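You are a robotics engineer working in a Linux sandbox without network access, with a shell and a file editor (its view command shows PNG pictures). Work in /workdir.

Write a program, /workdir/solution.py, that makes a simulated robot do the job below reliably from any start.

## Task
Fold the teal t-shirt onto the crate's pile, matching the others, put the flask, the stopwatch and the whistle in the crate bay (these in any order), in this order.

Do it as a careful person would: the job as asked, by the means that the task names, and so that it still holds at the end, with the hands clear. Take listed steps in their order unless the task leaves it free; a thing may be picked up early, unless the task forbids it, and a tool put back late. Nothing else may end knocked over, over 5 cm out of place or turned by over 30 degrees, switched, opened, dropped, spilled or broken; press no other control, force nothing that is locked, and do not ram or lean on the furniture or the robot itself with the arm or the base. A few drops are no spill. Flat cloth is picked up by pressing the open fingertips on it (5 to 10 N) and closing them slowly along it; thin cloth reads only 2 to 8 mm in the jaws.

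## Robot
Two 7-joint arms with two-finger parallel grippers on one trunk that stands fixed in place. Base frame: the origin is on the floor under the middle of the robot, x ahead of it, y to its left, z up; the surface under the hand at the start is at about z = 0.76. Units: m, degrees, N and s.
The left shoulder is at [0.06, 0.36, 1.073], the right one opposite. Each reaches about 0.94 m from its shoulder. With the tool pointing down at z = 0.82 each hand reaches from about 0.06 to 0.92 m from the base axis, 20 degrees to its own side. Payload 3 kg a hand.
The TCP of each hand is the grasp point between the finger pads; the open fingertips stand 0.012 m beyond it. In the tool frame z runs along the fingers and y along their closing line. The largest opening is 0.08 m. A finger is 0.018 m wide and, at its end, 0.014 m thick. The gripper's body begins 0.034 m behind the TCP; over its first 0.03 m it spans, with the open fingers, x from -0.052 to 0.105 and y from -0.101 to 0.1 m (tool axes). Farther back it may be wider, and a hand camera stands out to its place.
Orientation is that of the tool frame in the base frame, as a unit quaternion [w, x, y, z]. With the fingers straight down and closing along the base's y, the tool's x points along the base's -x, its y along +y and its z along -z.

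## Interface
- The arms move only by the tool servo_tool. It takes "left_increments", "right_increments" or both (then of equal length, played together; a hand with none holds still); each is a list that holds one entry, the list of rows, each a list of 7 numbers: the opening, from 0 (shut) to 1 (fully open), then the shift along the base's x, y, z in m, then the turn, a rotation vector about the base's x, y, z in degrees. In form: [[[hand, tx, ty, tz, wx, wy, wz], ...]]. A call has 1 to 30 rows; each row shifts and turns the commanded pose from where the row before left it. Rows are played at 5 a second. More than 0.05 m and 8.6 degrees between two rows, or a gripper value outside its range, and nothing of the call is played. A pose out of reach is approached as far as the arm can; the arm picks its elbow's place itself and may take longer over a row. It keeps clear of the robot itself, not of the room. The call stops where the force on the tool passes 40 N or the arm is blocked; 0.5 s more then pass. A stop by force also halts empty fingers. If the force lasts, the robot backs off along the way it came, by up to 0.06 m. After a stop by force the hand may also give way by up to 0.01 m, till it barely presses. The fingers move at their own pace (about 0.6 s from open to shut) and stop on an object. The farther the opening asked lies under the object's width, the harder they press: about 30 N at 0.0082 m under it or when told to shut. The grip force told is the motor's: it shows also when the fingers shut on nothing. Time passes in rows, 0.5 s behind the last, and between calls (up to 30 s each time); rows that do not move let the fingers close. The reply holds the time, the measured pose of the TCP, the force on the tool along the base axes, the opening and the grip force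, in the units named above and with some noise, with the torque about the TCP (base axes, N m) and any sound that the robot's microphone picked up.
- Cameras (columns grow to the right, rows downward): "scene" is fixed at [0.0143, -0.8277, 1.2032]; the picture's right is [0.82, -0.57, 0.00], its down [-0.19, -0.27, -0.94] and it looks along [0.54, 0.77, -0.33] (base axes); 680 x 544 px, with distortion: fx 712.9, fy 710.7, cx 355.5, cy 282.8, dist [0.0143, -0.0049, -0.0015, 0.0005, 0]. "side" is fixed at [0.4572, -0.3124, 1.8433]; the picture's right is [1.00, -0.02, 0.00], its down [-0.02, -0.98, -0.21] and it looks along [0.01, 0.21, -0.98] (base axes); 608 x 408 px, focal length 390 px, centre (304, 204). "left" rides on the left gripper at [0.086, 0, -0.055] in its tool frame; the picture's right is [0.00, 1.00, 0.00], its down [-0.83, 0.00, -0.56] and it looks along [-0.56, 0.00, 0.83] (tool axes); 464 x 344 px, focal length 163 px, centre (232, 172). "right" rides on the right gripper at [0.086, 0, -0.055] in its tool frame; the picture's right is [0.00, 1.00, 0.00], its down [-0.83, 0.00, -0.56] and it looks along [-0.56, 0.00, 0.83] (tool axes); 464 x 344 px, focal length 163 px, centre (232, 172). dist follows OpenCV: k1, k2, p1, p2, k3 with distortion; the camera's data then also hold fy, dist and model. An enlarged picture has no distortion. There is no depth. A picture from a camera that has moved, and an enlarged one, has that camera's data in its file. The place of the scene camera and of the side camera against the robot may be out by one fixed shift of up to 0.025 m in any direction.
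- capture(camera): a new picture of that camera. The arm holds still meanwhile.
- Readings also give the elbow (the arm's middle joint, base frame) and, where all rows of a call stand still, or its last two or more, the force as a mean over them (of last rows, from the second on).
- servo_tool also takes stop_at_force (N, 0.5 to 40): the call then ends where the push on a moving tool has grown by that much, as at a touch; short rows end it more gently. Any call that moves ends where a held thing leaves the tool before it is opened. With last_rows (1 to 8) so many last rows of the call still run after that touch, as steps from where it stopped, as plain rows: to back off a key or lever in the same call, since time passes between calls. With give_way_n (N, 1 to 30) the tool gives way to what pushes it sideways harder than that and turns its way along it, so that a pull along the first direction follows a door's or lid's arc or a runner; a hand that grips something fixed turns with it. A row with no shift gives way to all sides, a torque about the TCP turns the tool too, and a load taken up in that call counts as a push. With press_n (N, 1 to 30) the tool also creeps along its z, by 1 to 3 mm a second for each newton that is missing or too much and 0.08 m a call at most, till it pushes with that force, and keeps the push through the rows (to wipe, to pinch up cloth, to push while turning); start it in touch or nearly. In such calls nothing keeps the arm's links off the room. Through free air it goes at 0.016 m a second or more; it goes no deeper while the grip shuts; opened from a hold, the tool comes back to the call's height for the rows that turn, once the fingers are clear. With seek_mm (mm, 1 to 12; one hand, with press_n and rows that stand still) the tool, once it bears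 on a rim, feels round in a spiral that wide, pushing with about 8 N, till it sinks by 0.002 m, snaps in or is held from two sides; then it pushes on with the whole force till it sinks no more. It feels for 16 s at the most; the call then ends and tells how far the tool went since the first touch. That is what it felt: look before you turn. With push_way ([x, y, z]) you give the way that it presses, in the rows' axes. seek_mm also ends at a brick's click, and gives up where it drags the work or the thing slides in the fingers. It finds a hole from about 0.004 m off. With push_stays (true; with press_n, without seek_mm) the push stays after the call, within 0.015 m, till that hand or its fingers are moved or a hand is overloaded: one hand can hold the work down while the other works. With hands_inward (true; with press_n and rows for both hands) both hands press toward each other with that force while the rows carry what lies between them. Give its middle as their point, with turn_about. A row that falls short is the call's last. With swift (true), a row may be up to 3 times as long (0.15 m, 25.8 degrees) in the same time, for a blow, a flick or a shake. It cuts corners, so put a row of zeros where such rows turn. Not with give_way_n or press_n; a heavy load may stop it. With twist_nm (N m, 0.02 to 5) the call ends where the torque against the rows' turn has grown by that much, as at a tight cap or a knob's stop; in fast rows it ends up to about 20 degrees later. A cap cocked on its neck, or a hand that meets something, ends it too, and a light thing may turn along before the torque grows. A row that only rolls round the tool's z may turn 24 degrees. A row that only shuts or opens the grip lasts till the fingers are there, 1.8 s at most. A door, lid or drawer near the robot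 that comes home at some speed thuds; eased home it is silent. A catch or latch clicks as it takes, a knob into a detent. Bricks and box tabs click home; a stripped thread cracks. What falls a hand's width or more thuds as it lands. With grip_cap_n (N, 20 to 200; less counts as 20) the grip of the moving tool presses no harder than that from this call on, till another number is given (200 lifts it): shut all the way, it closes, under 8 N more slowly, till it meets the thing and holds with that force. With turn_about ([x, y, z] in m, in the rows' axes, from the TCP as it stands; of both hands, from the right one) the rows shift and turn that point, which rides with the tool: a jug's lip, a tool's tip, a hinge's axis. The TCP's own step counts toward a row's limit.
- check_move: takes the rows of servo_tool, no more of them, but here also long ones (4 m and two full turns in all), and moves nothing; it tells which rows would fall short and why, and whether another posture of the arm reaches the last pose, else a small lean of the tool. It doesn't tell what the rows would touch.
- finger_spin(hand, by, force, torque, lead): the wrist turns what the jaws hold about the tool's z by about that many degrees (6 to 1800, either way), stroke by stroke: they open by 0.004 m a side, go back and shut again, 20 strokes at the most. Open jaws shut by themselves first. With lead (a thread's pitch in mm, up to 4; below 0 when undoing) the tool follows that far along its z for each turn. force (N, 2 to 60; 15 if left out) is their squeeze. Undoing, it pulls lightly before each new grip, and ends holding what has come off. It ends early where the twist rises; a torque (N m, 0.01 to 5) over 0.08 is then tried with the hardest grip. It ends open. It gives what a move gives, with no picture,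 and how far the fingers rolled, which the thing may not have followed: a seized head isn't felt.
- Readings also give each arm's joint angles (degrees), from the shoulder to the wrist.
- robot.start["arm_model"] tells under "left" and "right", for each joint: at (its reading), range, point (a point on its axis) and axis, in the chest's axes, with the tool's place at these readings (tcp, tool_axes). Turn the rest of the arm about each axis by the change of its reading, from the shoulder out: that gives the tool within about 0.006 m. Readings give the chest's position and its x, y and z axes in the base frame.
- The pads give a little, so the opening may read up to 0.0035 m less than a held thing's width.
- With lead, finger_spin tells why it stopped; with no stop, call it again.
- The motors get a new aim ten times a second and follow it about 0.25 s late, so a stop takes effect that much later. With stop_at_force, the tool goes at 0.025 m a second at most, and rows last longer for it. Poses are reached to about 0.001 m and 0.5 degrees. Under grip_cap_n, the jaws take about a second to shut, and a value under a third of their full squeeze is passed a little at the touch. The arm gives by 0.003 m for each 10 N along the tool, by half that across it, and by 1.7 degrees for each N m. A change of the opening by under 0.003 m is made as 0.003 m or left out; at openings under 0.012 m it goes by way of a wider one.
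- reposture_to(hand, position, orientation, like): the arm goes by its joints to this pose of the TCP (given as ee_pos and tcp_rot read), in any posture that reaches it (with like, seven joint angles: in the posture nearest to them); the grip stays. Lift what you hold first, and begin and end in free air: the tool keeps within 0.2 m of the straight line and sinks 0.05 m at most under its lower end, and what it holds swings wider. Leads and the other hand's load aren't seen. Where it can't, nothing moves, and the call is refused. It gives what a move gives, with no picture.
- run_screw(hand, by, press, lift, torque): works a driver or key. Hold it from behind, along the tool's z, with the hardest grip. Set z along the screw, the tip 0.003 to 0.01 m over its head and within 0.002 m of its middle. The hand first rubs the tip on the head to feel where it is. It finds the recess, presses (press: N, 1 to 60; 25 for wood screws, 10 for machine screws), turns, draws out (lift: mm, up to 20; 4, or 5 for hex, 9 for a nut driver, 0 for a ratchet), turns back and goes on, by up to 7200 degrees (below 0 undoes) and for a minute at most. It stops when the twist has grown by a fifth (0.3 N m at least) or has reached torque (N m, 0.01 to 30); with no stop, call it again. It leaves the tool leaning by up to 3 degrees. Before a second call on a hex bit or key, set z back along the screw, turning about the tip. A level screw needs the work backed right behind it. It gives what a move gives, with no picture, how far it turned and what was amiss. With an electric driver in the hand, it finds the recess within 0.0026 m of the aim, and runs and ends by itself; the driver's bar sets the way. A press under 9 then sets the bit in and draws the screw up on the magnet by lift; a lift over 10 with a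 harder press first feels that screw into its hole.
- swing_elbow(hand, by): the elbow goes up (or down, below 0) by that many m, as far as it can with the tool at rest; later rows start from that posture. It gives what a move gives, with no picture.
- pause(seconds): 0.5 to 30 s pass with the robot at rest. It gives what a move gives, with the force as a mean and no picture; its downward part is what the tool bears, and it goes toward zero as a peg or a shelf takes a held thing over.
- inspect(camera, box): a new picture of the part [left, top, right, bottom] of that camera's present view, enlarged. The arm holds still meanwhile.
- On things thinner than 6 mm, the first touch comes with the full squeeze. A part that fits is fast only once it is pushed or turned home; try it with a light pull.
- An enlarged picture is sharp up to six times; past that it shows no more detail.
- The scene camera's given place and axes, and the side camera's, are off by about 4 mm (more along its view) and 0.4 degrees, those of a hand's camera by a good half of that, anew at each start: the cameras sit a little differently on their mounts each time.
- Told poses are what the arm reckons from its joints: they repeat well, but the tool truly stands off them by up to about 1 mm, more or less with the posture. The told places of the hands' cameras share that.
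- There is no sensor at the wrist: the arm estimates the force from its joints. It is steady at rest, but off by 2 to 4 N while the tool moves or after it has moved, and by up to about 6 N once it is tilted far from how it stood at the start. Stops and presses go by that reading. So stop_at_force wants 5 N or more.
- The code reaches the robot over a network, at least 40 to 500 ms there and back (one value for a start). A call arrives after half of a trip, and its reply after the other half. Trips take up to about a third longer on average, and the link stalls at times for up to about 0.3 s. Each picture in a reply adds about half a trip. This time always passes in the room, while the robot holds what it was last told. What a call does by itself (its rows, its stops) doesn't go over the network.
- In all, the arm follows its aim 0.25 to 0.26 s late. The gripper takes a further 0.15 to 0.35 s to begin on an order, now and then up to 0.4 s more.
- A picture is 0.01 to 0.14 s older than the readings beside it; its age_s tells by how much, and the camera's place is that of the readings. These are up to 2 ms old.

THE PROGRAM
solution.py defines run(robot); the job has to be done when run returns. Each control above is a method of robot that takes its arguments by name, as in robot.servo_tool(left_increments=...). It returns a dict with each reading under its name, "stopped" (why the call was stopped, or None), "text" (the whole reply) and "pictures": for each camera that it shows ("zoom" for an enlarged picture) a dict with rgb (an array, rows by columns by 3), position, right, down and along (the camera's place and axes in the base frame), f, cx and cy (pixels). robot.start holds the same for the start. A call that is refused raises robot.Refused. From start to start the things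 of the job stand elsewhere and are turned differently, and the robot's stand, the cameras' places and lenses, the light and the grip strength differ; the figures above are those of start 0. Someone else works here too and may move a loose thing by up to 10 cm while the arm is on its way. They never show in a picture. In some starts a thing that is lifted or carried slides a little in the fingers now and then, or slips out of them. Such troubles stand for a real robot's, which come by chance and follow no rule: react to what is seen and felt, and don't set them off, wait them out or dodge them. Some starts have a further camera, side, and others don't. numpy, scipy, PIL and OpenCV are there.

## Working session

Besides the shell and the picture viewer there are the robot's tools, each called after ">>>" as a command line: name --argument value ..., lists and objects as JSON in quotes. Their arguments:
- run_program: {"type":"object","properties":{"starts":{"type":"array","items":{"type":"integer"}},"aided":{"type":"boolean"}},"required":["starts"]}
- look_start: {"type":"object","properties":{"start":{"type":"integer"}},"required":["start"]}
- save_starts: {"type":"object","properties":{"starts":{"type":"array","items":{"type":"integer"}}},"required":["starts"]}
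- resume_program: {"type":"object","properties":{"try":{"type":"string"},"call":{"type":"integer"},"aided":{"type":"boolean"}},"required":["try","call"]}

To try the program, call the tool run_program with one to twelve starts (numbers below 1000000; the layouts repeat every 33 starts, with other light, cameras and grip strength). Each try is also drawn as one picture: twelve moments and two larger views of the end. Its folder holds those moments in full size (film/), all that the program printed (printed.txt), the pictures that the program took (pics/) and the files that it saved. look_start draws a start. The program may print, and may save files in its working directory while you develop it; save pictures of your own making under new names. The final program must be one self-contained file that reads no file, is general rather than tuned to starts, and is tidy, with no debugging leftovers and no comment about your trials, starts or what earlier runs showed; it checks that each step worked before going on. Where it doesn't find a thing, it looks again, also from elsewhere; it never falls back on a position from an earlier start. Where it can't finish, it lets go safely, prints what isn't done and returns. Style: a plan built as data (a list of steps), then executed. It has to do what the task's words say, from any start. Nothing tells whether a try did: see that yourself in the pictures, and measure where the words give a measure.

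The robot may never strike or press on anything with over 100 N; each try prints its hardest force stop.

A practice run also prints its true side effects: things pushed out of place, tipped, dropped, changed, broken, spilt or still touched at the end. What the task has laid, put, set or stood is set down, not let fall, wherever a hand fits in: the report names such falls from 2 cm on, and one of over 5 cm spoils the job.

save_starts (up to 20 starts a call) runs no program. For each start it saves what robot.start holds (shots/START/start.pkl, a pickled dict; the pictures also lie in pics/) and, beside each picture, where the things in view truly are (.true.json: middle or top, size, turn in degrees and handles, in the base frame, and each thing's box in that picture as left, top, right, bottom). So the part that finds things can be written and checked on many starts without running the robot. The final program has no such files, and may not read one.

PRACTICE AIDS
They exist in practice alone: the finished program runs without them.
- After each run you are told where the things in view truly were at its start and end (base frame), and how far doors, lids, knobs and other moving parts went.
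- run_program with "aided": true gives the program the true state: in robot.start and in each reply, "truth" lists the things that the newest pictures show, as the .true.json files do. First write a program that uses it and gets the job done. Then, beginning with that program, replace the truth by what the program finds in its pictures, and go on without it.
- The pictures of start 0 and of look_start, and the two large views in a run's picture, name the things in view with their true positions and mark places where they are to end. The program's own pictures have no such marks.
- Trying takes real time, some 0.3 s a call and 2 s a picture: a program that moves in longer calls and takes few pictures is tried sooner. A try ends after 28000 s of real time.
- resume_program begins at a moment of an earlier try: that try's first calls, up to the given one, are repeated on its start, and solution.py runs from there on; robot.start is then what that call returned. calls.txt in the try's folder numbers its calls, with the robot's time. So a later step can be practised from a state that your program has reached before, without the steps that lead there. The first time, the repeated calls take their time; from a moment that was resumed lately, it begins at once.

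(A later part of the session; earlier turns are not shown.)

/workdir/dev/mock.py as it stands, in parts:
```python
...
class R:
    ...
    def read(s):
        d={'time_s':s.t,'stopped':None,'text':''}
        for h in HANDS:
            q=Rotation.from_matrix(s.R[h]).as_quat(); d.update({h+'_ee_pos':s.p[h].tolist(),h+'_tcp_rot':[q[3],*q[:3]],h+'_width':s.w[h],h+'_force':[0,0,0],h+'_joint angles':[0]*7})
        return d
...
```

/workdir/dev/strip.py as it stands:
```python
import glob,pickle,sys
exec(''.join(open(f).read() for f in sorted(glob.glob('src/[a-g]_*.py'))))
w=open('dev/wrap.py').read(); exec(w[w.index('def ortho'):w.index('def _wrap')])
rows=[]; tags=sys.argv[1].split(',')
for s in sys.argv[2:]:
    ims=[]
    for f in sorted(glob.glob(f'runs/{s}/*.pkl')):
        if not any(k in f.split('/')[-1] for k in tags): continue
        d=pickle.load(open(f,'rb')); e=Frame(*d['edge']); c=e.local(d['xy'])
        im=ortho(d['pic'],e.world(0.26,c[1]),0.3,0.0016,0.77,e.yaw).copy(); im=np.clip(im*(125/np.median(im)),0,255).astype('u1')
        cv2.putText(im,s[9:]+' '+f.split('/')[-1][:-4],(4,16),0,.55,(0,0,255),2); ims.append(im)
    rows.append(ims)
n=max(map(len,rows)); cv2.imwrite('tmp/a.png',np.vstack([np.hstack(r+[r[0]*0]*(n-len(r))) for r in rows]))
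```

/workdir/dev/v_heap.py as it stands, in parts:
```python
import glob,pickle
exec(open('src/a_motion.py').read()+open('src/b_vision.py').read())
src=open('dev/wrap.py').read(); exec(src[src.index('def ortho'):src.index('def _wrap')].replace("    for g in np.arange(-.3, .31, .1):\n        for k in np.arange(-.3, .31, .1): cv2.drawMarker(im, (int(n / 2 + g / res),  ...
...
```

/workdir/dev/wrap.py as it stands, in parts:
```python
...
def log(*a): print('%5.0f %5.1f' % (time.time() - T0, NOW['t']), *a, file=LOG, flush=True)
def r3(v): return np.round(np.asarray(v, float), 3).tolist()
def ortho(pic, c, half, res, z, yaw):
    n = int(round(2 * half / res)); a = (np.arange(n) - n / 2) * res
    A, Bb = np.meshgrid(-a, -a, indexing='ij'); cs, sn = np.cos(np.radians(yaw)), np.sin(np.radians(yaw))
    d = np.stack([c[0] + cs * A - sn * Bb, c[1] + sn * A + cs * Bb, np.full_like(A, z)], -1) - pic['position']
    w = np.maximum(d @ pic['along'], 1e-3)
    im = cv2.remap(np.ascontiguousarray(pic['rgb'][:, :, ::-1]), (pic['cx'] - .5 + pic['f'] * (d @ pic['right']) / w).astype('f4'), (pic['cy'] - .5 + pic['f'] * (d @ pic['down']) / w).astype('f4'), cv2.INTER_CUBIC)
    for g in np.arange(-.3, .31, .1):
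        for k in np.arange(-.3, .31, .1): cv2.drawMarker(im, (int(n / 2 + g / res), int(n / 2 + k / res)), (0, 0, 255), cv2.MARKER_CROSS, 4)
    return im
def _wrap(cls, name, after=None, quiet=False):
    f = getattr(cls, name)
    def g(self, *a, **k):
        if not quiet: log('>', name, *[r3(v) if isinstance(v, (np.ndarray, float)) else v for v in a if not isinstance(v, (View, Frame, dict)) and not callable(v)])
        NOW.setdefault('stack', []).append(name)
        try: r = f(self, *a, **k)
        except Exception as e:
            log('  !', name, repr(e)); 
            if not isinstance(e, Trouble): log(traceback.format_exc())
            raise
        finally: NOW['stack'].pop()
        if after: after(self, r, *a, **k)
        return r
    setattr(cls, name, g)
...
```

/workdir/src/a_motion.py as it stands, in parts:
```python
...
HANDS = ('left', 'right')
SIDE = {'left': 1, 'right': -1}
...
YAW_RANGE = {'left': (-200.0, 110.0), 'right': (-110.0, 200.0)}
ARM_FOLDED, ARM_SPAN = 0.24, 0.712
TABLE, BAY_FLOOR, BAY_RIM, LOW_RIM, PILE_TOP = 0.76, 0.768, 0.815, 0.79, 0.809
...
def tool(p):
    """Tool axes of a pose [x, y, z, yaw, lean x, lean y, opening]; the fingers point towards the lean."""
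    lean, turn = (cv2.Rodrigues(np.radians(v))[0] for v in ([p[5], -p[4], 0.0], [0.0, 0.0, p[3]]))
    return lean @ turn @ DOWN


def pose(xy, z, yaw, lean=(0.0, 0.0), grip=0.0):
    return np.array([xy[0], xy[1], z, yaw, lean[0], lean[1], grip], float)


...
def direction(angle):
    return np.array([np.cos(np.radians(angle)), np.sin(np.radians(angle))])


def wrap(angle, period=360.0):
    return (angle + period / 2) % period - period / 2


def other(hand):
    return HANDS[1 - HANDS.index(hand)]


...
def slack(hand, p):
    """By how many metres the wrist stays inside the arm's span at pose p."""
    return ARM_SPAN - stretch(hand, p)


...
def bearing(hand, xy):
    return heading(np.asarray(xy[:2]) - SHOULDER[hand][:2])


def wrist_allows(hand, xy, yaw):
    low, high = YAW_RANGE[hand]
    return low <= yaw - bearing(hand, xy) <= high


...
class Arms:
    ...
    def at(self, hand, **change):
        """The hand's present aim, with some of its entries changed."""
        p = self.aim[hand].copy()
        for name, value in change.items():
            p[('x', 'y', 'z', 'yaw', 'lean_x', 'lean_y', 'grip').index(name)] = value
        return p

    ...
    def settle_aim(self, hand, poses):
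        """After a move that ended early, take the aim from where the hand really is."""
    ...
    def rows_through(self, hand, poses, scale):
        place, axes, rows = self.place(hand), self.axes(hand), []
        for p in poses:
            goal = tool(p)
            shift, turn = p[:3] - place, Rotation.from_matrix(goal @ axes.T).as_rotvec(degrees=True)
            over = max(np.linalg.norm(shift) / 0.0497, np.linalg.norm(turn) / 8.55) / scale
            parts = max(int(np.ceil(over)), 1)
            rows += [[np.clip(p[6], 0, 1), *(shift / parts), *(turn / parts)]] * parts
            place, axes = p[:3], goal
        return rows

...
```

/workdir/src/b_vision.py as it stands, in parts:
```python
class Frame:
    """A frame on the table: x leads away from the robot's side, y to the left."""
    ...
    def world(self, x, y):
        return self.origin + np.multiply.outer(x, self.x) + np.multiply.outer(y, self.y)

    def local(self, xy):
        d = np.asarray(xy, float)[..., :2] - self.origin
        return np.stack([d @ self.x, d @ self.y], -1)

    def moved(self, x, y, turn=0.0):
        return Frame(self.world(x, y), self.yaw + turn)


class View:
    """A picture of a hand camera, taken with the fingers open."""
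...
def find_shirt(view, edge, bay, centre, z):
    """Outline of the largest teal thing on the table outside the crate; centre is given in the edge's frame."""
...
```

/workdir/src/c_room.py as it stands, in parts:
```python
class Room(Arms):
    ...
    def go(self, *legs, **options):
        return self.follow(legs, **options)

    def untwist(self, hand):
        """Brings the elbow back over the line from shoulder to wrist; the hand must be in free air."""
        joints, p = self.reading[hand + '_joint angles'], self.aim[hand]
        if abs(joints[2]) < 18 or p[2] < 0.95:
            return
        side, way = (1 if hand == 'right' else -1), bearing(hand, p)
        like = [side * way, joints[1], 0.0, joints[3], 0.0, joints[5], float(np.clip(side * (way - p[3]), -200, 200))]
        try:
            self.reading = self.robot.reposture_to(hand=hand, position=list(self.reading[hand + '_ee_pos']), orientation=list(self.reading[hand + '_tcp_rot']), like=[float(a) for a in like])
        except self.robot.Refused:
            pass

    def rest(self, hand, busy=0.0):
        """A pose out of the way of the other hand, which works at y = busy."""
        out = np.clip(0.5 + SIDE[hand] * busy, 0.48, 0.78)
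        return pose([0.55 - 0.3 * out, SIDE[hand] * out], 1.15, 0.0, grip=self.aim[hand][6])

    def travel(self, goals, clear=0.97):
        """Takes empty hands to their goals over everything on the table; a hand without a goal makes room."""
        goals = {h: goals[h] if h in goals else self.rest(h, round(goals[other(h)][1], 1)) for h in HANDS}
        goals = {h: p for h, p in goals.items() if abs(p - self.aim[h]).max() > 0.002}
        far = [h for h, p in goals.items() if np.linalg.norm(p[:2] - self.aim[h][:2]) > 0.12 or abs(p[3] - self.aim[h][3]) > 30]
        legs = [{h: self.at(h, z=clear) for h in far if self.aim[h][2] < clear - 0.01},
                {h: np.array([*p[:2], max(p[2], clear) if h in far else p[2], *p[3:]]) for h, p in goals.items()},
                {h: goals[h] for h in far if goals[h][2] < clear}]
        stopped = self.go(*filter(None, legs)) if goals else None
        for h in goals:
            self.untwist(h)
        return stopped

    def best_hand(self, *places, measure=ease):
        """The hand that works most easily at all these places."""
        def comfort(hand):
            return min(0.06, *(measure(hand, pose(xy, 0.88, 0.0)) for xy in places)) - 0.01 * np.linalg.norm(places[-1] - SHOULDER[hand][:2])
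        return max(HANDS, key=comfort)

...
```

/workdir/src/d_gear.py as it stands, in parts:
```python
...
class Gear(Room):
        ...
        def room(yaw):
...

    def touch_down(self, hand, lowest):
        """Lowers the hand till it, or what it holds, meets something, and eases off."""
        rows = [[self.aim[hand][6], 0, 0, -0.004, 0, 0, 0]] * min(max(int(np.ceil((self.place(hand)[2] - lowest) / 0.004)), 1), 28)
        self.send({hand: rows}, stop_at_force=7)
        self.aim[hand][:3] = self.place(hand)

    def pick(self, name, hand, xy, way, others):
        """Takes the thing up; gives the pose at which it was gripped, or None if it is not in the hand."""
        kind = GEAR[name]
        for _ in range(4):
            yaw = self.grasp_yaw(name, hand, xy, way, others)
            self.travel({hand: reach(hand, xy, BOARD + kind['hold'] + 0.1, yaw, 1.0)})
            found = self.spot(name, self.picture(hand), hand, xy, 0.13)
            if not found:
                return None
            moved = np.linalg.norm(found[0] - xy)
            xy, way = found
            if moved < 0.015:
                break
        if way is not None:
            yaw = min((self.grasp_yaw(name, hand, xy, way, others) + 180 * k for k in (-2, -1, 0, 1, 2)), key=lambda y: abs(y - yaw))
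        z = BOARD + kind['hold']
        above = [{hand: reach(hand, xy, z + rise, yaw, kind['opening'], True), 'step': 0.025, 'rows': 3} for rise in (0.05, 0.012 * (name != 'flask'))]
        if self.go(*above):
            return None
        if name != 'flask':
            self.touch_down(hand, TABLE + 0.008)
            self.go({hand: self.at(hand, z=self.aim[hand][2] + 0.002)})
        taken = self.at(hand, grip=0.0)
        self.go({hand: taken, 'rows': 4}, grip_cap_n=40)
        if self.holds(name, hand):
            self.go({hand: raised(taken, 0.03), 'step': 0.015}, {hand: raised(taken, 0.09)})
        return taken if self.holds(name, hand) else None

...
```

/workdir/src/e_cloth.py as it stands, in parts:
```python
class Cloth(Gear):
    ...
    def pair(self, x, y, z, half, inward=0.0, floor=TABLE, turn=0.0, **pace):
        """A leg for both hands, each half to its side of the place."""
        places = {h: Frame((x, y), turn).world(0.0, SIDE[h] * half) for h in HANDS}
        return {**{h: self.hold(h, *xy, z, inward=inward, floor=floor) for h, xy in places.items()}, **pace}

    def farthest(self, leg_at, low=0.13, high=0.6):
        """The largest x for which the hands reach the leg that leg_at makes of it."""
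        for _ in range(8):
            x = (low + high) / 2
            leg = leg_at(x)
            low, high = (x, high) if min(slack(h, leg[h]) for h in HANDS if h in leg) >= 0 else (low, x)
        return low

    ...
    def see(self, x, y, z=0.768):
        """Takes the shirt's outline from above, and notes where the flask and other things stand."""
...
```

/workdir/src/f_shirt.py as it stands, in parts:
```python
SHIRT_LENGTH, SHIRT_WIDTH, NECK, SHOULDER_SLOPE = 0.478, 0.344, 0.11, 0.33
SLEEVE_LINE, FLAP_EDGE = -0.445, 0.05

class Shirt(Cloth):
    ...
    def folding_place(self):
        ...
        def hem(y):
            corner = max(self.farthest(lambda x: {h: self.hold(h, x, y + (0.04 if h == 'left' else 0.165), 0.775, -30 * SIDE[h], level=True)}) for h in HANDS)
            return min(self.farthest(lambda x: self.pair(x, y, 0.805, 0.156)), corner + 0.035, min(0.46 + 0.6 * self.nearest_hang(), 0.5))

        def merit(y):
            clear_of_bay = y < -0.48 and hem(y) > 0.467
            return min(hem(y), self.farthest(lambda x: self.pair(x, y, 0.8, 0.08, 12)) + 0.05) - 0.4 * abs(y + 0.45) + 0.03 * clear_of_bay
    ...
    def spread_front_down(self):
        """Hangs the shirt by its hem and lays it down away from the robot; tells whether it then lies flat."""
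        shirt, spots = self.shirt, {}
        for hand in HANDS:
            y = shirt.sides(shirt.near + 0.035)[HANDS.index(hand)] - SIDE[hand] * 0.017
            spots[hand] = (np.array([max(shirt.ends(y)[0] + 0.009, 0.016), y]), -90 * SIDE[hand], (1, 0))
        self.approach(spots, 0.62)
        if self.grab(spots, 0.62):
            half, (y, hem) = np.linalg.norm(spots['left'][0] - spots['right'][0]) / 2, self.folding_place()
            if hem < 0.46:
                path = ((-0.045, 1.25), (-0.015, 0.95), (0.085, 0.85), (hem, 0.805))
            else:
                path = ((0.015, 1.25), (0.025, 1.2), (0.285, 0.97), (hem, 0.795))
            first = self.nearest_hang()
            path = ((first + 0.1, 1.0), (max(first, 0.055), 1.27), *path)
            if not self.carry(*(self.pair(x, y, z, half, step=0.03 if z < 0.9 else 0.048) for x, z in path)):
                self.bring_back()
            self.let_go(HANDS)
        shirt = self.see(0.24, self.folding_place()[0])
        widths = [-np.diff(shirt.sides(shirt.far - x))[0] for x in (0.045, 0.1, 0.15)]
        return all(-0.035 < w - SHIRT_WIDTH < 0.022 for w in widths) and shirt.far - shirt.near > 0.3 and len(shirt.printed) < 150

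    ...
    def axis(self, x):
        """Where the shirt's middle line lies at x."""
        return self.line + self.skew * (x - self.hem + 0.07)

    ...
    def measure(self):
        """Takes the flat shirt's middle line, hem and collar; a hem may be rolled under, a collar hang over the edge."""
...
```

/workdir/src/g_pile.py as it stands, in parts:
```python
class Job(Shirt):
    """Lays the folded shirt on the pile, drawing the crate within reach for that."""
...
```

View /workdir/tmp/a.png

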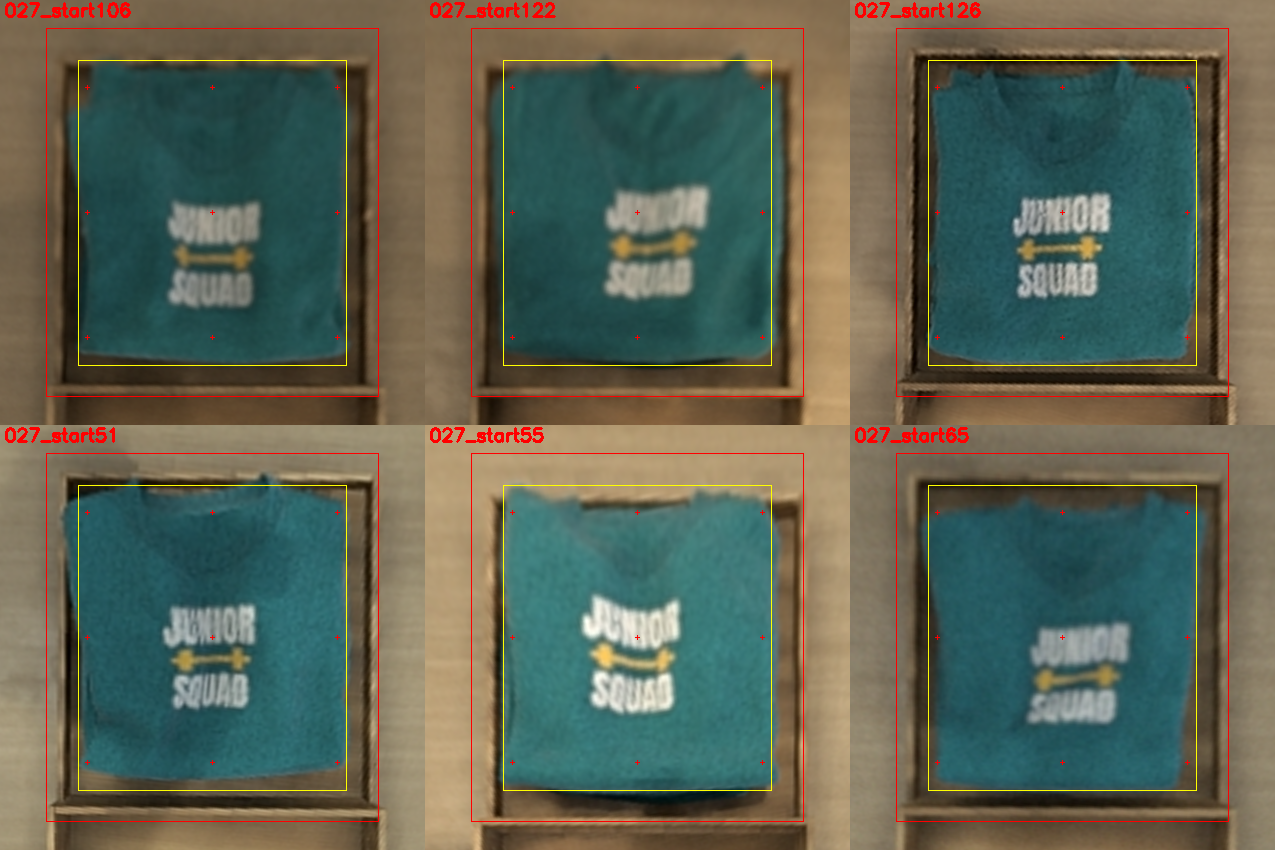

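```bash
cd /workdir && awk '$2<125' runs/027_start122/log.txt | grep -v "folding_place" | sed 's/(the readings.*measured one//; s/np.float64//g' | cut -c1-250 | sed -n 8,75p; python3 dev/strip.py take_sleeves,front_up,front_down,fetch 027_start122
```

```text
   15   9.6 SEEN x [0.076, 0.272] y [-0.478, -0.698] sides [[-478, -646], [-480, -684], [-488, -696], [-497, -698], [-534, -668]] flask False print 0 
   19  13.4     13  r [0.52, -0.281, 0.96] w0.0359 f[-0.1, -0.6, -0.3] j3 -5
   29  15.1     5  r [0.52, -0.281, 0.782] w0.0359 f[-0.5, 0.7, 0.3] j3 -5
   83  19.0     11  r [0.521, -0.281, 0.777] w0.0075 f[0.5, -0.3, 7.0] j3 -4
   83  19.0 PINCH right w0.0075 z0.7769 lean[0. 0.] yaw90
  110  20.6     4  r [0.53, -0.214, 0.782] w0.0073 f[-0.3, -0.5, 0.7] j3 -4
  138  22.9     4  r [0.53, -0.214, 0.782] w0.0317 f[-0.9, 0.2, 1.0] j3 -4
  151  24.0     2  r [0.531, -0.214, 0.851] w0.0317 f[1.0, -0.7, 0.0] j3 -5
  157  28.0     16  r [0.634, -0.375, 1.2] w0.0796 f[-1.1, 1.7, 1.0] j3 -15
  158  28.0 SEEN x [0.067, 0.261] y [-0.408, -0.67] sides [[-450, -614], [-407, -658], [-420, -670], [-440, -666], [-471, -628]] flask False print 0 
  162  32.7     15  l [0.531, -0.153, 0.96] w0.0400 f[-1.3, -1.3, 0.4] j3 18 r [0.57, -0.51, 0.961] w0.0395 f[-0.7, 0.4, 0.9] j3 -16
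  172  34.6     5  l [0.533, -0.213, 0.783] w0.0439 f[0.3, -0.5, 0.4] j3 14 r [0.57, -0.45, 0.783] w0.0424 f[0.6, 0.3, -0.1] j3 -10
  212  38.3     11  r [0.571, -0.45, 0.776] w0.0042 f[-0.1, -0.2, 6.7] j3 -9 l [0.533, -0.214, 0.775] w0.0073 f[-2.0, 0.1, 8.1] j3 14
  212  38.3 PINCH right w0.0042 z0.7759 lean[ 0. 12.] yaw90 left w0.0073 z0.7753 lean[ -0. -12.] yaw-90
  224  39.6     2  l [0.532, -0.173, 0.856] w0.0073 f[-0.1, -0.6, -0.6] j3 10 r [0.569, -0.489, 0.856] w0.0042 f[-1.5, 1.5, 0.3] j3 -22
  224  39.6 = take_sleeves True
  274  45.3     21  l [0.73, -0.009, 0.821] w0.0073 f[-0.8, -2.4, 0.4] j3 6 r [0.732, -0.459, 0.821] w0.0039 f[0.4, 1.7, 1.0] j3 -20
  313  52.8     4  l [0.731, -0.009, 0.821] w0.0564 f[-0.8, -1.9, 0.5] j3 6 r [0.732, -0.459, 0.821] w0.0562 f[0.5, 1.0, 1.1] j3 -20
  315  53.9     2  l [0.731, -0.008, 0.889] w0.0564 f[-1.1, -1.5, -0.6] j3 7 r [0.731, -0.458, 0.89] w0.0562 f[1.0, 0.7, -1.2] j3 -22
  320  58.4     15  l [0.405, 0.48, 1.15] w0.0564 f[0.1, -1.4, -0.8] j3 -13 r [0.658, -0.228, 1.2] w0.0780 f[-2.2, 1.4, 1.0] j3 -30
  323  58.4 untwist right [32.5, 26.3, -30.1, 64.1, 12.5, 108.6, -1.3] -> [11.9, 23.9, 0.0, 64.3, 1.6, 107.6, 5.2] dur 2.6 None
  324  58.4 SEEN x [0.032, 0.36] y [-0.197, -0.671] sides [[-241, -587], [-241, -587], [-241, -587], [-241, -592], [-191, -679]] flask [0.05, 0.095] print 0 
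  324  58.4 = spread_front_up True
  324  58.4 > spread_front_down
  328  65.2     13  l [0.451, 0.014, 0.959] w0.0504 f[-1.0, -1.5, 0.1] j3 9 r [0.446, -0.417, 0.96] w0.0491 f[-0.4, -0.1, -0.2] j3 -13
  332  66.9     5  l [0.45, -0.047, 0.781] w0.0504 f[-0.6, -2.0, -0.3] j3 6 r [0.446, -0.358, 0.78] w0.0491 f[-0.2, 0.4, 1.6] j3 -5
  367  72.5     11  l [0.451, -0.047, 0.775] w0.0039 f[1.2, -2.0, 7.6] j3 6 r [0.447, -0.358, 0.775] w0.0044 f[-0.7, 2.7, 8.8] j3 -4
  367  72.5 PINCH left w0.0039 z0.7746 lean[0. 0.] yaw-90 right w0.0044 z0.7746 lean[0. 0.] yaw90
  420  79.7     27  l [0.783, -0.021, 0.868] w0.0034 f[-0.6, -3.1, -0.8] j3 4 r [0.783, -0.335, 0.871] w0.0044 f[0.6, 0.3, 0.7] j3 -6
  439  82.2     4  l [0.862, -0.022, 0.795] w0.0034 f[-0.6, -1.4, 0.8] j3 6 r [0.862, -0.334, 0.795] w0.0044 f[-0.3, 1.3, -0.1] j3 -4
  454  84.9     4  l [0.862, -0.022, 0.795] w0.0320 f[-0.3, -1.3, 1.3] j3 6 r [0.862, -0.334, 0.795] w0.0315 f[-0.2, 1.3, -0.1] j3 -4
  463  86.8     2  l [0.863, -0.023, 0.865] w0.0320 f[-1.7, -2.0, 0.1] j3 3 r [0.864, -0.333, 0.865] w0.0315 f[0.0, 1.3, 1.5] j3 -4
  466  88.3     18  l [0.865, -0.023, 0.901] w0.0320 f[-1.8, -2.0, 1.1] j3 3 r [0.862, -0.334, 0.934] w0.0315 f[-0.8, 0.8, -0.5] j3 -4
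  466  88.3 STOPPED short of the goal {'left': [0.008, 0.315], 'right': [0.005, 0.022]} ['left hand out of reach, approached as far as the arm can: row 2 (row 2: joint 4 at its end (1 is at the shoulder); short by 0.035 m and 0.0 degrees)']
  467  88.3 SEEN x [0.085, 0.48] y [-0.225, -0.576] sides [[-412, -486], [-408, -584], [-402, -572], [-378, -574], [-228, -576]] flask [0.05, 0.095] print 0 
  467  88.3 = spread_front_down False
  467  88.3 > spread_front_up False
  467  88.3 > take_sleeves False
  469  90.6     17  l [0.865, -0.023, 0.97] w0.0320 f[-2.7, -1.7, 1.1] j3 7 r [0.845, -0.334, 0.986] w0.0356 f[-0.4, 0.7, 0.0] j3 -5
  469  90.6 STOPPED short of the goal {'left': [0.004, 0.315], 'right': [0.003, 0.076]} ['left hand out of reach, approached as far as the arm can: row 3 (row 3: joint 4 at its end (1 is at the shoulder); short by 0.048 m and 6.0 degrees)']
  470  90.6 SEEN x [0.026, 0.478] y [-0.23, -0.596] sides [[-308, -466], [-314, -604], [-320, -570], [-300, -572], [-230, -574]] flask [0.05, 0.095] print 0 
  473  92.6     17  l [0.865, -0.023, 0.971] w0.0320 f[-1.9, -3.2, 0.6] j3 7 r [0.846, -0.315, 0.985] w0.0356 f[1.0, -0.6, 0.2] j3 -4
  473  92.6 STOPPED short of the goal {'left': [0.313], 'right': [0.002, 0.003]} ['left hand out of reach, approached as far as the arm can: row 1 (row 1: joint 4 at its end (1 is at the shoulder); short by 0.045 m and 6.0 degrees)']
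  476  95.9     9  r [0.84, -0.068, 0.872] w0.0356 f[0.8, -0.1, 0.2] j3 40
  476  95.9 STOPPED short of the goal {'left': [], 'right': [-0.019, -0.026]} ['right hand out of reach, approached as far as the arm can: row 7 (row 7: the arm is stretched; short by 0.046 m and 4.0 degrees)']
  478  97.4     4  r [0.84, -0.067, 0.871] w0.0356 f[1.1, 0.0, -0.7] j3 40
  480  99.0     2  r [0.834, -0.069, 0.929] w0.0315 f[10.0, 0.2, -17.6] j3 39
  481 100.4     16 stopped in row 2 (right hand): the force on the tool passed its limit at 40 N  l [0.866, -0.024, 0.984] w0.0320 f[-0.9, -2.5, 0.9] j3 8 r [0.832, -0.07, 0.929] w0.0315 f[-1.9, 0.0, -2.3] j3 38
  481 100.4 STOPPED stopped in row 2 (right hand): the force on the tool passed its limit at 40 N  {'left': [0.315], 'right': [-0.011, 0.047]} ['right hand out of reach, approached as far as the arm can: row 1 (row 1: the arm is stretched; short by 0
  482 100.4 SEEN x [0.087, 0.479] y [-0.155, -0.351] sides [[-158, -247], [-173, -319], [-223, -347], [-227, -349], [-229, -351]] flask [0.05, 0.095] print 0 
  482 100.4 = take_sleeves False
  484 102.9     4  l [0.865, -0.024, 0.984] w0.0562 f[-1.6, -1.4, 0.3] j3 8 r [0.832, -0.07, 0.929] w0.0554 f[-1.3, 1.0, -1.4] j3 38
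  487 105.2     2  l [0.865, -0.025, 1.019] w0.0562 f[-0.8, -2.1, 0.4] j3 30 r [0.83, -0.071, 0.952] w0.0554 f[0.2, 0.6, -0.3] j3 36
  487 105.2 STOPPED short of the goal {'left': [-0.004], 'right': [-0.016]} ['right hand out of reach, approached as far as the arm can: row 1 (row 1: the arm is stretched; short by 0.012 m and 0.0 degrees)', 'stops so far: 1, the hardest at 40 N']
  489 106.9     16  l [0.862, -0.022, 1.029] w0.0562 f[-4.2, -3.9, 11.2] j3 30 r [0.816, -0.082, 0.979] w0.0585 f[3.0, 2.6, -12.1] j3 26
  489 106.9 STOPPED short of the goal {'left': [0.315], 'right': [-0.009, 0.031]} ['left hand out of reach, approached as far as the arm can: row 2 (row 2: joint 4 at its end (1 is at the shoulder); short by 0.041 m and 6.0 degrees)', 'stops so far: 
  491 106.9 untwist left [23.1, 80.3, 30.4, 6.1, -27.9, 62.1, -63.8] -> [24.8, 79.3, 1.8, 6.6, 1.5, 61.9, -64.6] dur 1.8 None
  493 106.9 untwist right [5.3, 61.9, 26.8, 40.5, -4.9, 76.7, -64.1] -> [11.8, 60.4, 10.1, 40.1, 10.4, 76.9, -68.5] dur 1.4 None
  494 106.9 SEEN x [0.066, 0.478] y [-0.157, -0.367] sides [[-193, -293], [-167, -337], [-228, -347], [-229, -357], [-233, -369]] flask [0.04, 0.09] print 0 
  494 106.9 = spread_front_up False
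  494 106.9 > spread_front_down
  497 113.7     9  l [0.861, -0.022, 1.029] w0.0562 f[-1.4, -2.1, 1.2] j3 2 r [0.776, -0.087, 0.98] w0.0554 f[-0.7, 1.1, 0.4] j3 44
  497 113.7 STOPPED short of the goal {'left': [0.261, 0.264], 'right': [0.292, 0.295]} ['left hand out of reach, approached as far as the arm can: row 1 (row 1: joint 4 at its end (1 is at the shoulder); short by 0.047 m and 4.0 degrees)', 'stops so
  497 113.7 untwist refused right [-9.2, 52.9, 43.8, 66.3, -18.8, 67.7, -56.9]
  498 114.9     11  l [0.86, -0.022, 1.028] w0.0562 f[-2.4, -2.1, 1.7] j3 2 r [0.744, -0.086, 0.966] w0.0554 f[0.8, 1.0, -0.4] j3 46
  498 114.9 STOPPED short of the goal {'left': [0.238, 0.23], 'right': [0.275, 0.267]} ['left hand out of reach, approached as far as the arm can: row 1 (row 1: joint 4 at its end (1 is at the shoulder); short by 0.044 m and 3.0 degrees)', 'stops so 
  501 116.5     4  l [0.86, -0.022, 1.028] w0.0562 f[-2.0, -2.7, 0.9] j3 2 r [0.745, -0.085, 0.966] w0.0554 f[0.7, 1.2, -0.4] j3 46
  502 118.2     2  l [0.86, -0.022, 1.098] w0.0320 f[-0.1, -0.7, 1.8] j3 2 r [0.744, -0.085, 1.036] w0.0315 f[0.4, 0.5, 0.2] j3 48/workdir/dev/strip.py:10: RuntimeWarning: divide by zero encountered in scalar divide
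  im=ortho(d['pic'],e.world(0.26,c[1]),0.3,0.0016,0.77,e.yaw).copy(); im=np.clip(im*(125/np.median(im)),0,255).astype('u1')
/workdir/dev/strip.py:10: RuntimeWarning: invalid value encountered in multiply
  im=ortho(d['pic'],e.world(0.26,c[1]),0.3,0.0016,0.77,e.yaw).copy(); im=np.clip(im*(125/np.median(im)),0,255).astype('u1')
/workdir/dev/strip.py:10: RuntimeWarning: invalid value encountered in cast
  im=ortho(d['pic'],e.world(0.26,c[1]),0.3,0.0016,0.77,e.yaw).copy(); im=np.clip(im*(125/np.median(im)),0,255).astype('u1')
```

View /workdir/tmp/a.png

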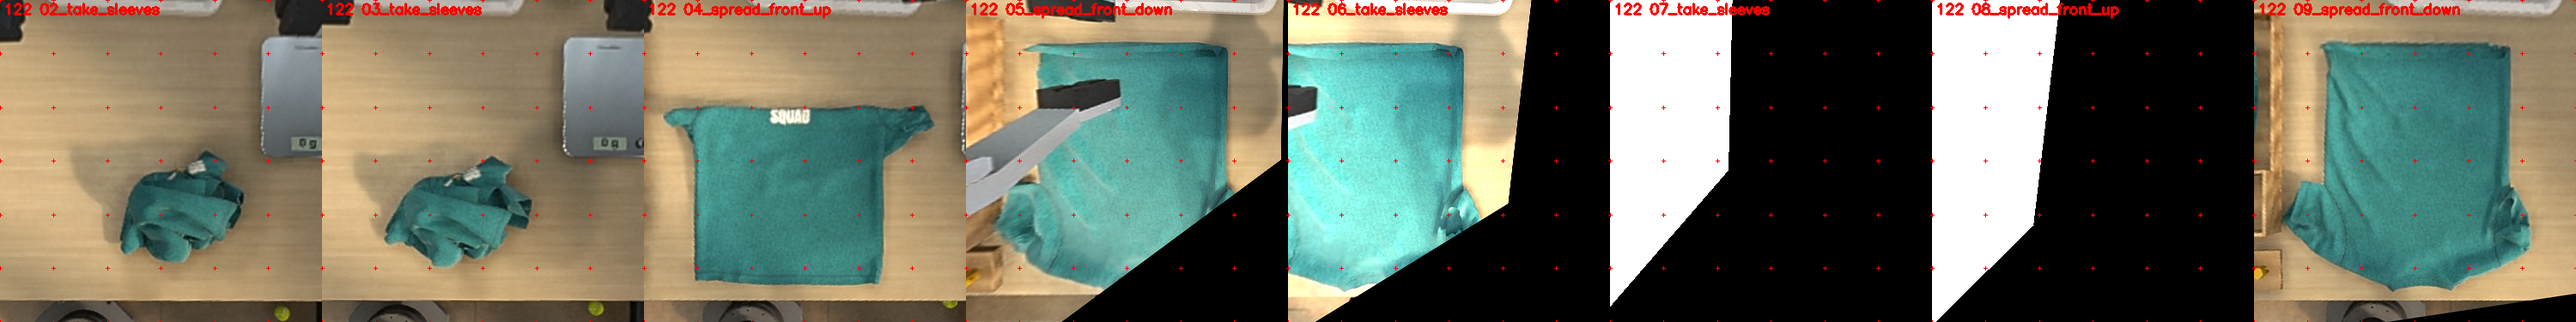

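```bash
cd /workdir && grep -n "= self.travel\|if self.travel\|not self.travel" src/*.py; python3 - <<'E'
p='src/c_room.py'; s=open(p).read()
old=s[s.index("    def untwist(self"):s.index("    def rest(self")]
new='''    def reposture(self, hand, place, like):
        try:
            self.reading = self.robot.reposture_to(hand=hand, position=[float(v) for v in place], orientation=list(self.reading[hand + '_tcp_rot']), like=[float(a) for a in like])
            self.aim[hand][:3] = place
        except self.robot.Refused:
            pass

    def untwist(self, hand):
        """Brings the elbow back over the line from shoulder to wrist; the hand must be in free air."""
        joints, p = self.reading[hand + '_joint angles'], self.aim[hand]
        if abs(joints[2]) >= 18 and p[2] >= 0.95:
            side, way = -SIDE[hand], bearing(hand, p)
            self.reposture(hand, self.place(hand), [side * way, joints[1], 0.0, joints[3], 0.0, joints[5], np.clip(side * (way - p[3]), -200, 200)])

    def unlock(self, hand):
        """Bends an elbow that is stretched straight or beyond, where rows cannot draw the hand back."""
        joints, place = list(self.reading[hand + '_joint angles']), self.place(hand)
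        if joints[3] < ELBOW_STRAIGHT + 3 and place[2] > 0.83:
            self.reposture(hand, place + [*(-0.07 * direction(bearing(hand, place))), 0.05], [joints[0], joints[1] - 35, joints[2], 75, *joints[4:]])

'''
s=s.replace(old,new)
old=s[s.index("    def travel(self"):s.index("    def best_hand")]
new='''    def fly(self, goals, clear):
        goals = {h: p for h, p in goals.items() if abs(p - self.aim[h]).max() > 0.002}
        for h in goals:
            self.unlock(h)
        far = [h for h, p in goals.items() if np.linalg.norm(p[:2] - self.aim[h][:2]) > 0.12 or abs(p[3] - self.aim[h][3]) > 30]
        legs = [{h: self.at(h, z=clear) for h in far if self.aim[h][2] < clear - 0.01},
                {h: np.array([*p[:2], max(p[2], clear) if h in far else p[2], *p[3:]]) for h, p in goals.items()},
                {h: goals[h] for h in far if goals[h][2] < clear}]
        stopped = goals and self.go(*filter(None, legs))
        for h in goals:
            self.untwist(h)
        return stopped

    def travel(self, goals, clear=0.97):
        """Takes empty hands to their goals over everything on the table; a hand without a goal makes room."""
        goals = {**{h: self.rest(h, round(goals[other(h)][1], 1)) for h in HANDS if h not in goals}, **goals}
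        if self.fly(goals, clear):
            for h, p in goals.items():
                self.fly({h: p}, clear)

'''
s=s.replace(old,new); open(p,'w').write(s)
p='src/a_motion.py'; s=open(p).read()
s=s.replace("ARM_FOLDED, ARM_SPAN = 0.24, 0.712","ARM_FOLDED, ARM_SPAN, ELBOW_STRAIGHT = 0.24, 0.712, 27"); open(p,'w').write(s)
p='src/f_shirt.py'; s=open(p).read()
s=s.replace("""            if hem < 0.46:
                path = ((-0.045, 1.25), (-0.015, 0.95), (0.085, 0.85), (hem, 0.805))
            else:
                path = ((0.015, 1.25), (0.025, 1.2), (0.285, 0.97), (hem, 0.795))
""","""            if hem < HEM_ON_TABLE:
                path = ((-0.045, 1.25), (-0.015, 0.95), (0.085, 0.85), (hem, 0.805))
            else:
                path = ((0.015, 1.25), (0.025, 1.2), (0.285, 0.97), (self.farthest(lambda x: self.pair(x, y, 0.795, half), high=hem), 0.795))
""")
s=s.replace("hem(y) > 0.467","hem(y) > HEM_ON_TABLE").replace("SLEEVE_LINE, FLAP_EDGE = -0.445, 0.05","SLEEVE_LINE, FLAP_EDGE, HEM_ON_TABLE = -0.445, 0.05, 0.467")
open(p,'w').write(s)
E
sed -n 1,45p runs/027_start122/calls.txt | cut -c1-100 | tail -18; cat dev/mk.sh; ls dev; cat dev/f4.py
```

```text
28 72.5 s servo_tool
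29 79.7 s servo_tool
30 82.2 s servo_tool
31 84.9 s servo_tool
32 86.8 s servo_tool
33 88.3 s servo_tool
34 88.6 s capture
35 90.6 s servo_tool
36 90.8 s capture
37 92.6 s servo_tool
38 95.9 s servo_tool
39 97.4 s servo_tool
40 99.0 s servo_tool
41 100.4 s servo_tool
42 100.6 s capture
43 102.9 s servo_tool
44 105.2 s servo_tool
45 106.9 s servo_tool
#!/bin/sh
cd /workdir; cat src/[a-g]_*.py dev/wrap.py "$@" > solution.py; python3 -c "import ast;ast.parse(open('solution.py').read())"
base0.py
big.py
chain.py
dry.py
e1.py
e2.py
e3.py
e5.py
e5a.py
f1.py
f2.py
f3.py
f4.py
g1.py
h1.py
layouts.py
mk.sh
mock.py
mont.py
p1.py
p2.py
pile.py
places.py
r1.py
reachtab.py
sheet.py
stats.py
strip.py
t_28.py
t_clut.py
t_crate.py
t_fetch.py
t_fold.py
t_gear.py
t_heap.py
t_heap2.py
t_heap3.py
t_hem.py
t_left.py
t_meas.py
t_piece.py
t_reach.py
top.py
v_heap.py
vis.py
which.py
wrap.py
x1.py
def spread(self):
    if self.folding_place()[1] < 0.2: raise Trouble('reach')
    for attempt in range(2):
        if (self.spread_front_up(attempt == 0) or attempt) and self.spread_front_down(): return
    raise Trouble('not flat')
Job.spread = spread
PLAN = [s if s.action.__name__ == '<lambda>' else s._replace(action=getattr(Job, s.action.__name__)) for s in PLAN]
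```

```bash
cd /workdir && cat > dev/u1.py <<'E'
def run(robot):
    job = Job(robot)
    for h in HANDS:
        job.settle_aim(h, [pose(job.place(h), job.place(h)[2], -90.0 * SIDE[h], grip=0.4)])
        print(h, job.reading[h + '_joint angles'], job.aim[h].round(3))
    job.bay = Frame((0.586, 0.21), 0.0); job.edge = job.bay.moved(-0.185, 0)
    s = job.see(0.24, -0.39)
    for h in HANDS:
        print(h, job.reading[h + '_joint angles'], job.place(h), job.aim[h].round(3))
    print(s.near, s.far, s.left, s.right)
E
sh dev/mk.sh dev/u1.py
```

```text
(no output)
```

>>> resume_program --try "027_start122" --call 32

```text
start 122: the program crashed; ended at 94 s after 3 calls; force stops 0; side effects: none; picture: runs/028_start122/film.png
truly, at the start (base frame, m): teal t-shirt middle [0.574, -0.38, 0.79], its own corners (two of the hem, then the upper outer ends) [[0.498, -0.354, 0.762], [0.561, -0.408, 0.765], [0.555, -0.465, 0.761], [0.526, -0.287, 0.761]], the middle of its top edge [0.671, -0.413, 0.769], 18% lying open; flask middle [0.454, 0.291, 0.836], turned -97.0 degrees; crate bay top [0.586, 0.21, 0.768], turned -90.0 degrees; stopwatch middle [0.458, 0.201, 0.778], turned -89.0 degrees; whistle middle [0.456, 0.111, 0.778], turned -77.0 degrees; gear board middle [0.457, 0.198, 0.764], turned -89.0 degrees; table box right latch middle [0.56, 0.604, 0.879], turned to 148.0 degrees (shut 0.0, open 150.0); squad crate middle [0.73, 0.21, 0.787], turned -90.0 degrees; folded teal t-shirt middle [0.782, 0.214, 0.799], turned -89.0 degrees; folded teal t-shirt middle [0.78, 0.211, 0.778], turned -91.0 degrees
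truly, at the end (base frame, m): teal t-shirt middle [0.649, -0.185, 0.764], its own corners (two of the hem, then the upper outer ends) [[0.868, -0.007, 0.782], [0.859, -0.347, 0.778], [0.536, -0.357, 0.789], [0.553, 0.045, 0.77]], the middle of its top edge [0.429, -0.193, 0.762], 89% lying open; flask middle [0.454, 0.291, 0.836], turned -97.0 degrees; crate bay top [0.586, 0.21, 0.768], turned -90.0 degrees; stopwatch middle [0.458, 0.201, 0.778], turned -89.0 degrees; whistle middle [0.456, 0.111, 0.778], turned -77.0 degrees; table box right latch middle [0.56, 0.604, 0.879], turned to 148.0 degrees (shut 0.0, open 150.0)
truly, parts that move: table box right latch turns from 0 (shut) to 150 (open) degrees: 148 at the start, 148 to 148 on the way, 148 at the end; kitchen scale tare button slides from 0 (shut) to 2 (open) mm: -0 at the start, -0 to -0 on the way, -0 at the end; dial turns from 0 (shut) to 355 (open) degrees: 0 at the start, 0 to 0 on the way, 0 at the end; table box carry handle turns from 0 (shut) to 92 (open) degrees: -0 at the start, -0 to -0 on the way, -0 at the end
left [25.3, 92.1, 2.6, 7.8, -3.1, 48.1, -63.9] [ 8.6300e-01 -2.3000e-02  8.6500e-01 -8.9747e+01  2.8937e+01 -1.3568e+01
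  4.0000e-01]
right [4.2, 62.0, -4.3, 52.6, 4.3, 61.3, -89.4] [ 8.6400e-01 -3.3300e-01  8.6500e-01  8.9757e+01  4.2960e+00  7.2000e-02
  4.0000e-01]
Traceback (most recent call last):
  File "solution.py", line 1271, in run
    s = job.see(0.24, -0.39)
  File "solution.py", line 1208, in g
    try: r = f(self, *a, **k)
             ~^^^^^^^^^^^^^^^
  File "solution.py", line 746, in see
    view = self.look(place, hand, height)
  File "solution.py", line 1214, in g
    if after: after(self, r, *a, **k)
              ~~~~~^^^^^^^^^^^^^^^^^^
  File "solution.py", line 1223, in _looked
    tag = (NOW['stack'] or ['top'])[-1] if (NOW['stack'] or ['top'])[-1] != 'see' else NOW['stack'][-2]
                                                                                       ~~~~~~~~~~~~^^^^
IndexError: list index out of range
```

```bash
cd /workdir && cat runs/028_start122/log.txt | cut -c1-250; tail -4 runs/028_start122/calls.txt; for r in runs/02[4-7]*; do python3 - "$r" <<'E'
import sys,re
L=open(sys.argv[1]+'/log.txt').read()
m=re.findall(r'STOPPED short.*?\[["\'](.*?)["\']\]',L)
if m: print(sys.argv[1][5:],len(m),m[0][:140])
E
done
```

```text
  350  93.9     17  l [0.405, 0.479, 1.15] w0.0320 f[-1.8, -0.5, -0.2] j3 9 r [0.671, -0.176, 1.199] w0.0796 f[0.8, 0.4, -1.0] j3 -16
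  352  93.9   ! see IndexError('list index out of range')
  352  93.9 Traceback (most recent call last):
  File "solution.py", line 1208, in g
    try: r = f(self, *a, **k)
             ~^^^^^^^^^^^^^^^
  File "solution.py", line 746, in see
    view = self.look(place, hand, height)
  File "solution.py", line 1214, in g
    if after: after(self, r, *a, **k)
              ~~~~~^^^^^^^^^^^^^^^^^^
  File "solution.py", line 1223, in _looked
    tag = (NOW['stack'] or ['top'])[-1] if (NOW['stack'] or ['top'])[-1] != 'see' else NOW['stack'][-2]
                                                                                       ~~~~~~~~~~~~^^^^
IndexError: list index out of range

32 86.8 s servo_tool
33 89.8 s reposture_to
34 93.9 s servo_tool
35 94.1 s capture
024_start86 1 left hand out of reach, approached as far as the arm can: row 4 (row 4: the arm would meet the other arm; short by 0.025 m and 0.0 degrees)
026_start89 1 left hand out of reach, approached as far as the arm can: row 1 (row 1: the arm is stretched; short by 0.005 m and 0.0 degrees)
026_start93 1 left hand out of reach, approached as far as the arm can: row 3 (row 3: the arm would meet the robot's body; short by 0.023 m and 0.0 degree
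027_start122 8 left hand out of reach, approached as far as the arm can: row 2 (row 2: joint 4 at its end (1 is at the shoulder); short by 0.035 m and 0.0 
027_start126 1 left hand out of reach, approached as far as the arm can: row 4 (row 4: the arm would meet the robot's body; short by 0.022 m and 0.0 degree
```

```bash
cd /workdir && python3 - <<'E'
p='src/a_motion.py'; s=open(p).read()
s=s.replace("""        for p in poses:
            goal = tool(p)
            shift, turn""","""        for p in poses:
            goal, p = tool(p), within_reach(hand, p)
            shift, turn""")
s=s.replace('''def wrist_allows(''','''def within_reach(hand, p):
    """Pose p, drawn back where it would stretch the arm straight."""
    return np.array([*(p[:2] + min(slack(hand, p) + 0.003, 0.0) * direction(bearing(hand, p))), *p[2:]])


def wrist_allows(''')
open(p,'w').write(s)
p='src/d_gear.py'; s=open(p).read()
s=s.replace("def touch_down(self, hand, lowest):","def touch_down(self, hand, lowest, step=0.004):")
s=s.replace("0, 0, -0.004, 0, 0, 0]] * min(max(int(np.ceil((self.place(hand)[2] - lowest) / 0.004)), 1), 28)","0, 0, -step, 0, 0, 0]] * min(max(int(np.ceil((self.place(hand)[2] - lowest) / step)), 1), 28)")
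s=s.replace("self.touch_down(hand, TABLE + 0.008)","self.touch_down(hand, TABLE + 0.008, 0.002)")
open(p,'w').write(s)
E
sed -n '/^class Outline/,/^def find_shirt/p' src/b_vision.py; cat > dev/t_neck.py <<'E'
import glob,pickle,sys
exec(''.join(open(f).read() for f in sorted(glob.glob('src/[a-g]_*.py'))))
w=open('dev/wrap.py').read(); exec(w[w.index('def ortho'):w.index('def _wrap')])
ims=[]
for s in sys.argv[1:]:
    f=sorted(glob.glob(f'runs/{s}/*spread_front_down.pkl'))[-1]
    d=pickle.load(open(f,'rb')); e=Frame(*d['edge']); j=Job.__new__(Job); j.shirt=find_shirt(View(d['pic']),e,Frame(*d['bay']),e.local(d['xy']),.768); j.measure()
    c=(.25,j.line); im=ortho(d['pic'],e.world(*c),0.3,0.0013,0.768,e.yaw).copy(); im=np.clip(im*(125/np.median(im)),0,255).astype('u1'); n=im.shape[0]/2
    P=lambda x,y:(int(n-(y-c[1])/.0013),int(n-(x-c[0])/.0013))
    cv2.line(im,P(0,j.axis(0)),P(.5,j.axis(.5)),(0,255,255),1); cv2.putText(im,s[9:],(4,16),0,.55,(0,0,255),2); ims.append(im)
ims+=[ims[0]*0]*(-len(ims)%4)
cv2.imwrite('tmp/a.png',np.vstack([np.hstack(ims[i:i+4]) for i in range(0,len(ims),4)]))
E
python3 dev/t_neck.py 027_start65 027_start122 027_start51 027_start126 026_start46 026_start54 026_start93 027_start106
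```

```text
class Outline:
    """The shirt as seen from above: points in the frame of the table's edge."""

    def __init__(self, points, printed):
        self.points, self.printed = points, printed
        (self.near, self.right), (self.far, self.left) = np.percentile(points, [0.2, 99.8], axis=0)
        self.middle = points.mean(0)

    def sides(self, x, band=0.01):
        """Its left and right edge at x."""
        ys = self.points[abs(self.points[:, 0] - np.clip(x, self.near, self.far)) < band, 1]
        return np.percentile(ys, [99.7, 0.3])

    def ends(self, y, band=0.008):
        """Its near and far edge at y."""
        xs = self.points[abs(self.points[:, 1] - np.clip(y, self.right, self.left)) < band, 0]
        return np.percentile(xs, [0.3, 99.7])

    def tip(self, way, depth=0.004):
        """The middle of its outermost part in a direction."""
        out = self.points @ unit(way)
        return self.points[out > out.max() - depth].mean(0)

    def rim(self, place, way, inset):
        """Where a line through the place leaves it in a direction, less the inset."""
        line = Frame(place, heading(way))
        along, aside = line.local(self.points).T
        return line.world(np.percentile(along[abs(aside) < max(0.008, abs(aside).min() + 0.003)], 99.7) - inset, 0.0)

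    def near_flap(self):
        """A place on the flap that sticks out of a heap towards the robot's left."""
        tip = self.tip((-0.72, 0.69))
        return Frame(tip, heading(self.middle - tip)).world(0.023, 0.014)


def find_shirt(view, edge, bay, centre, z):
```

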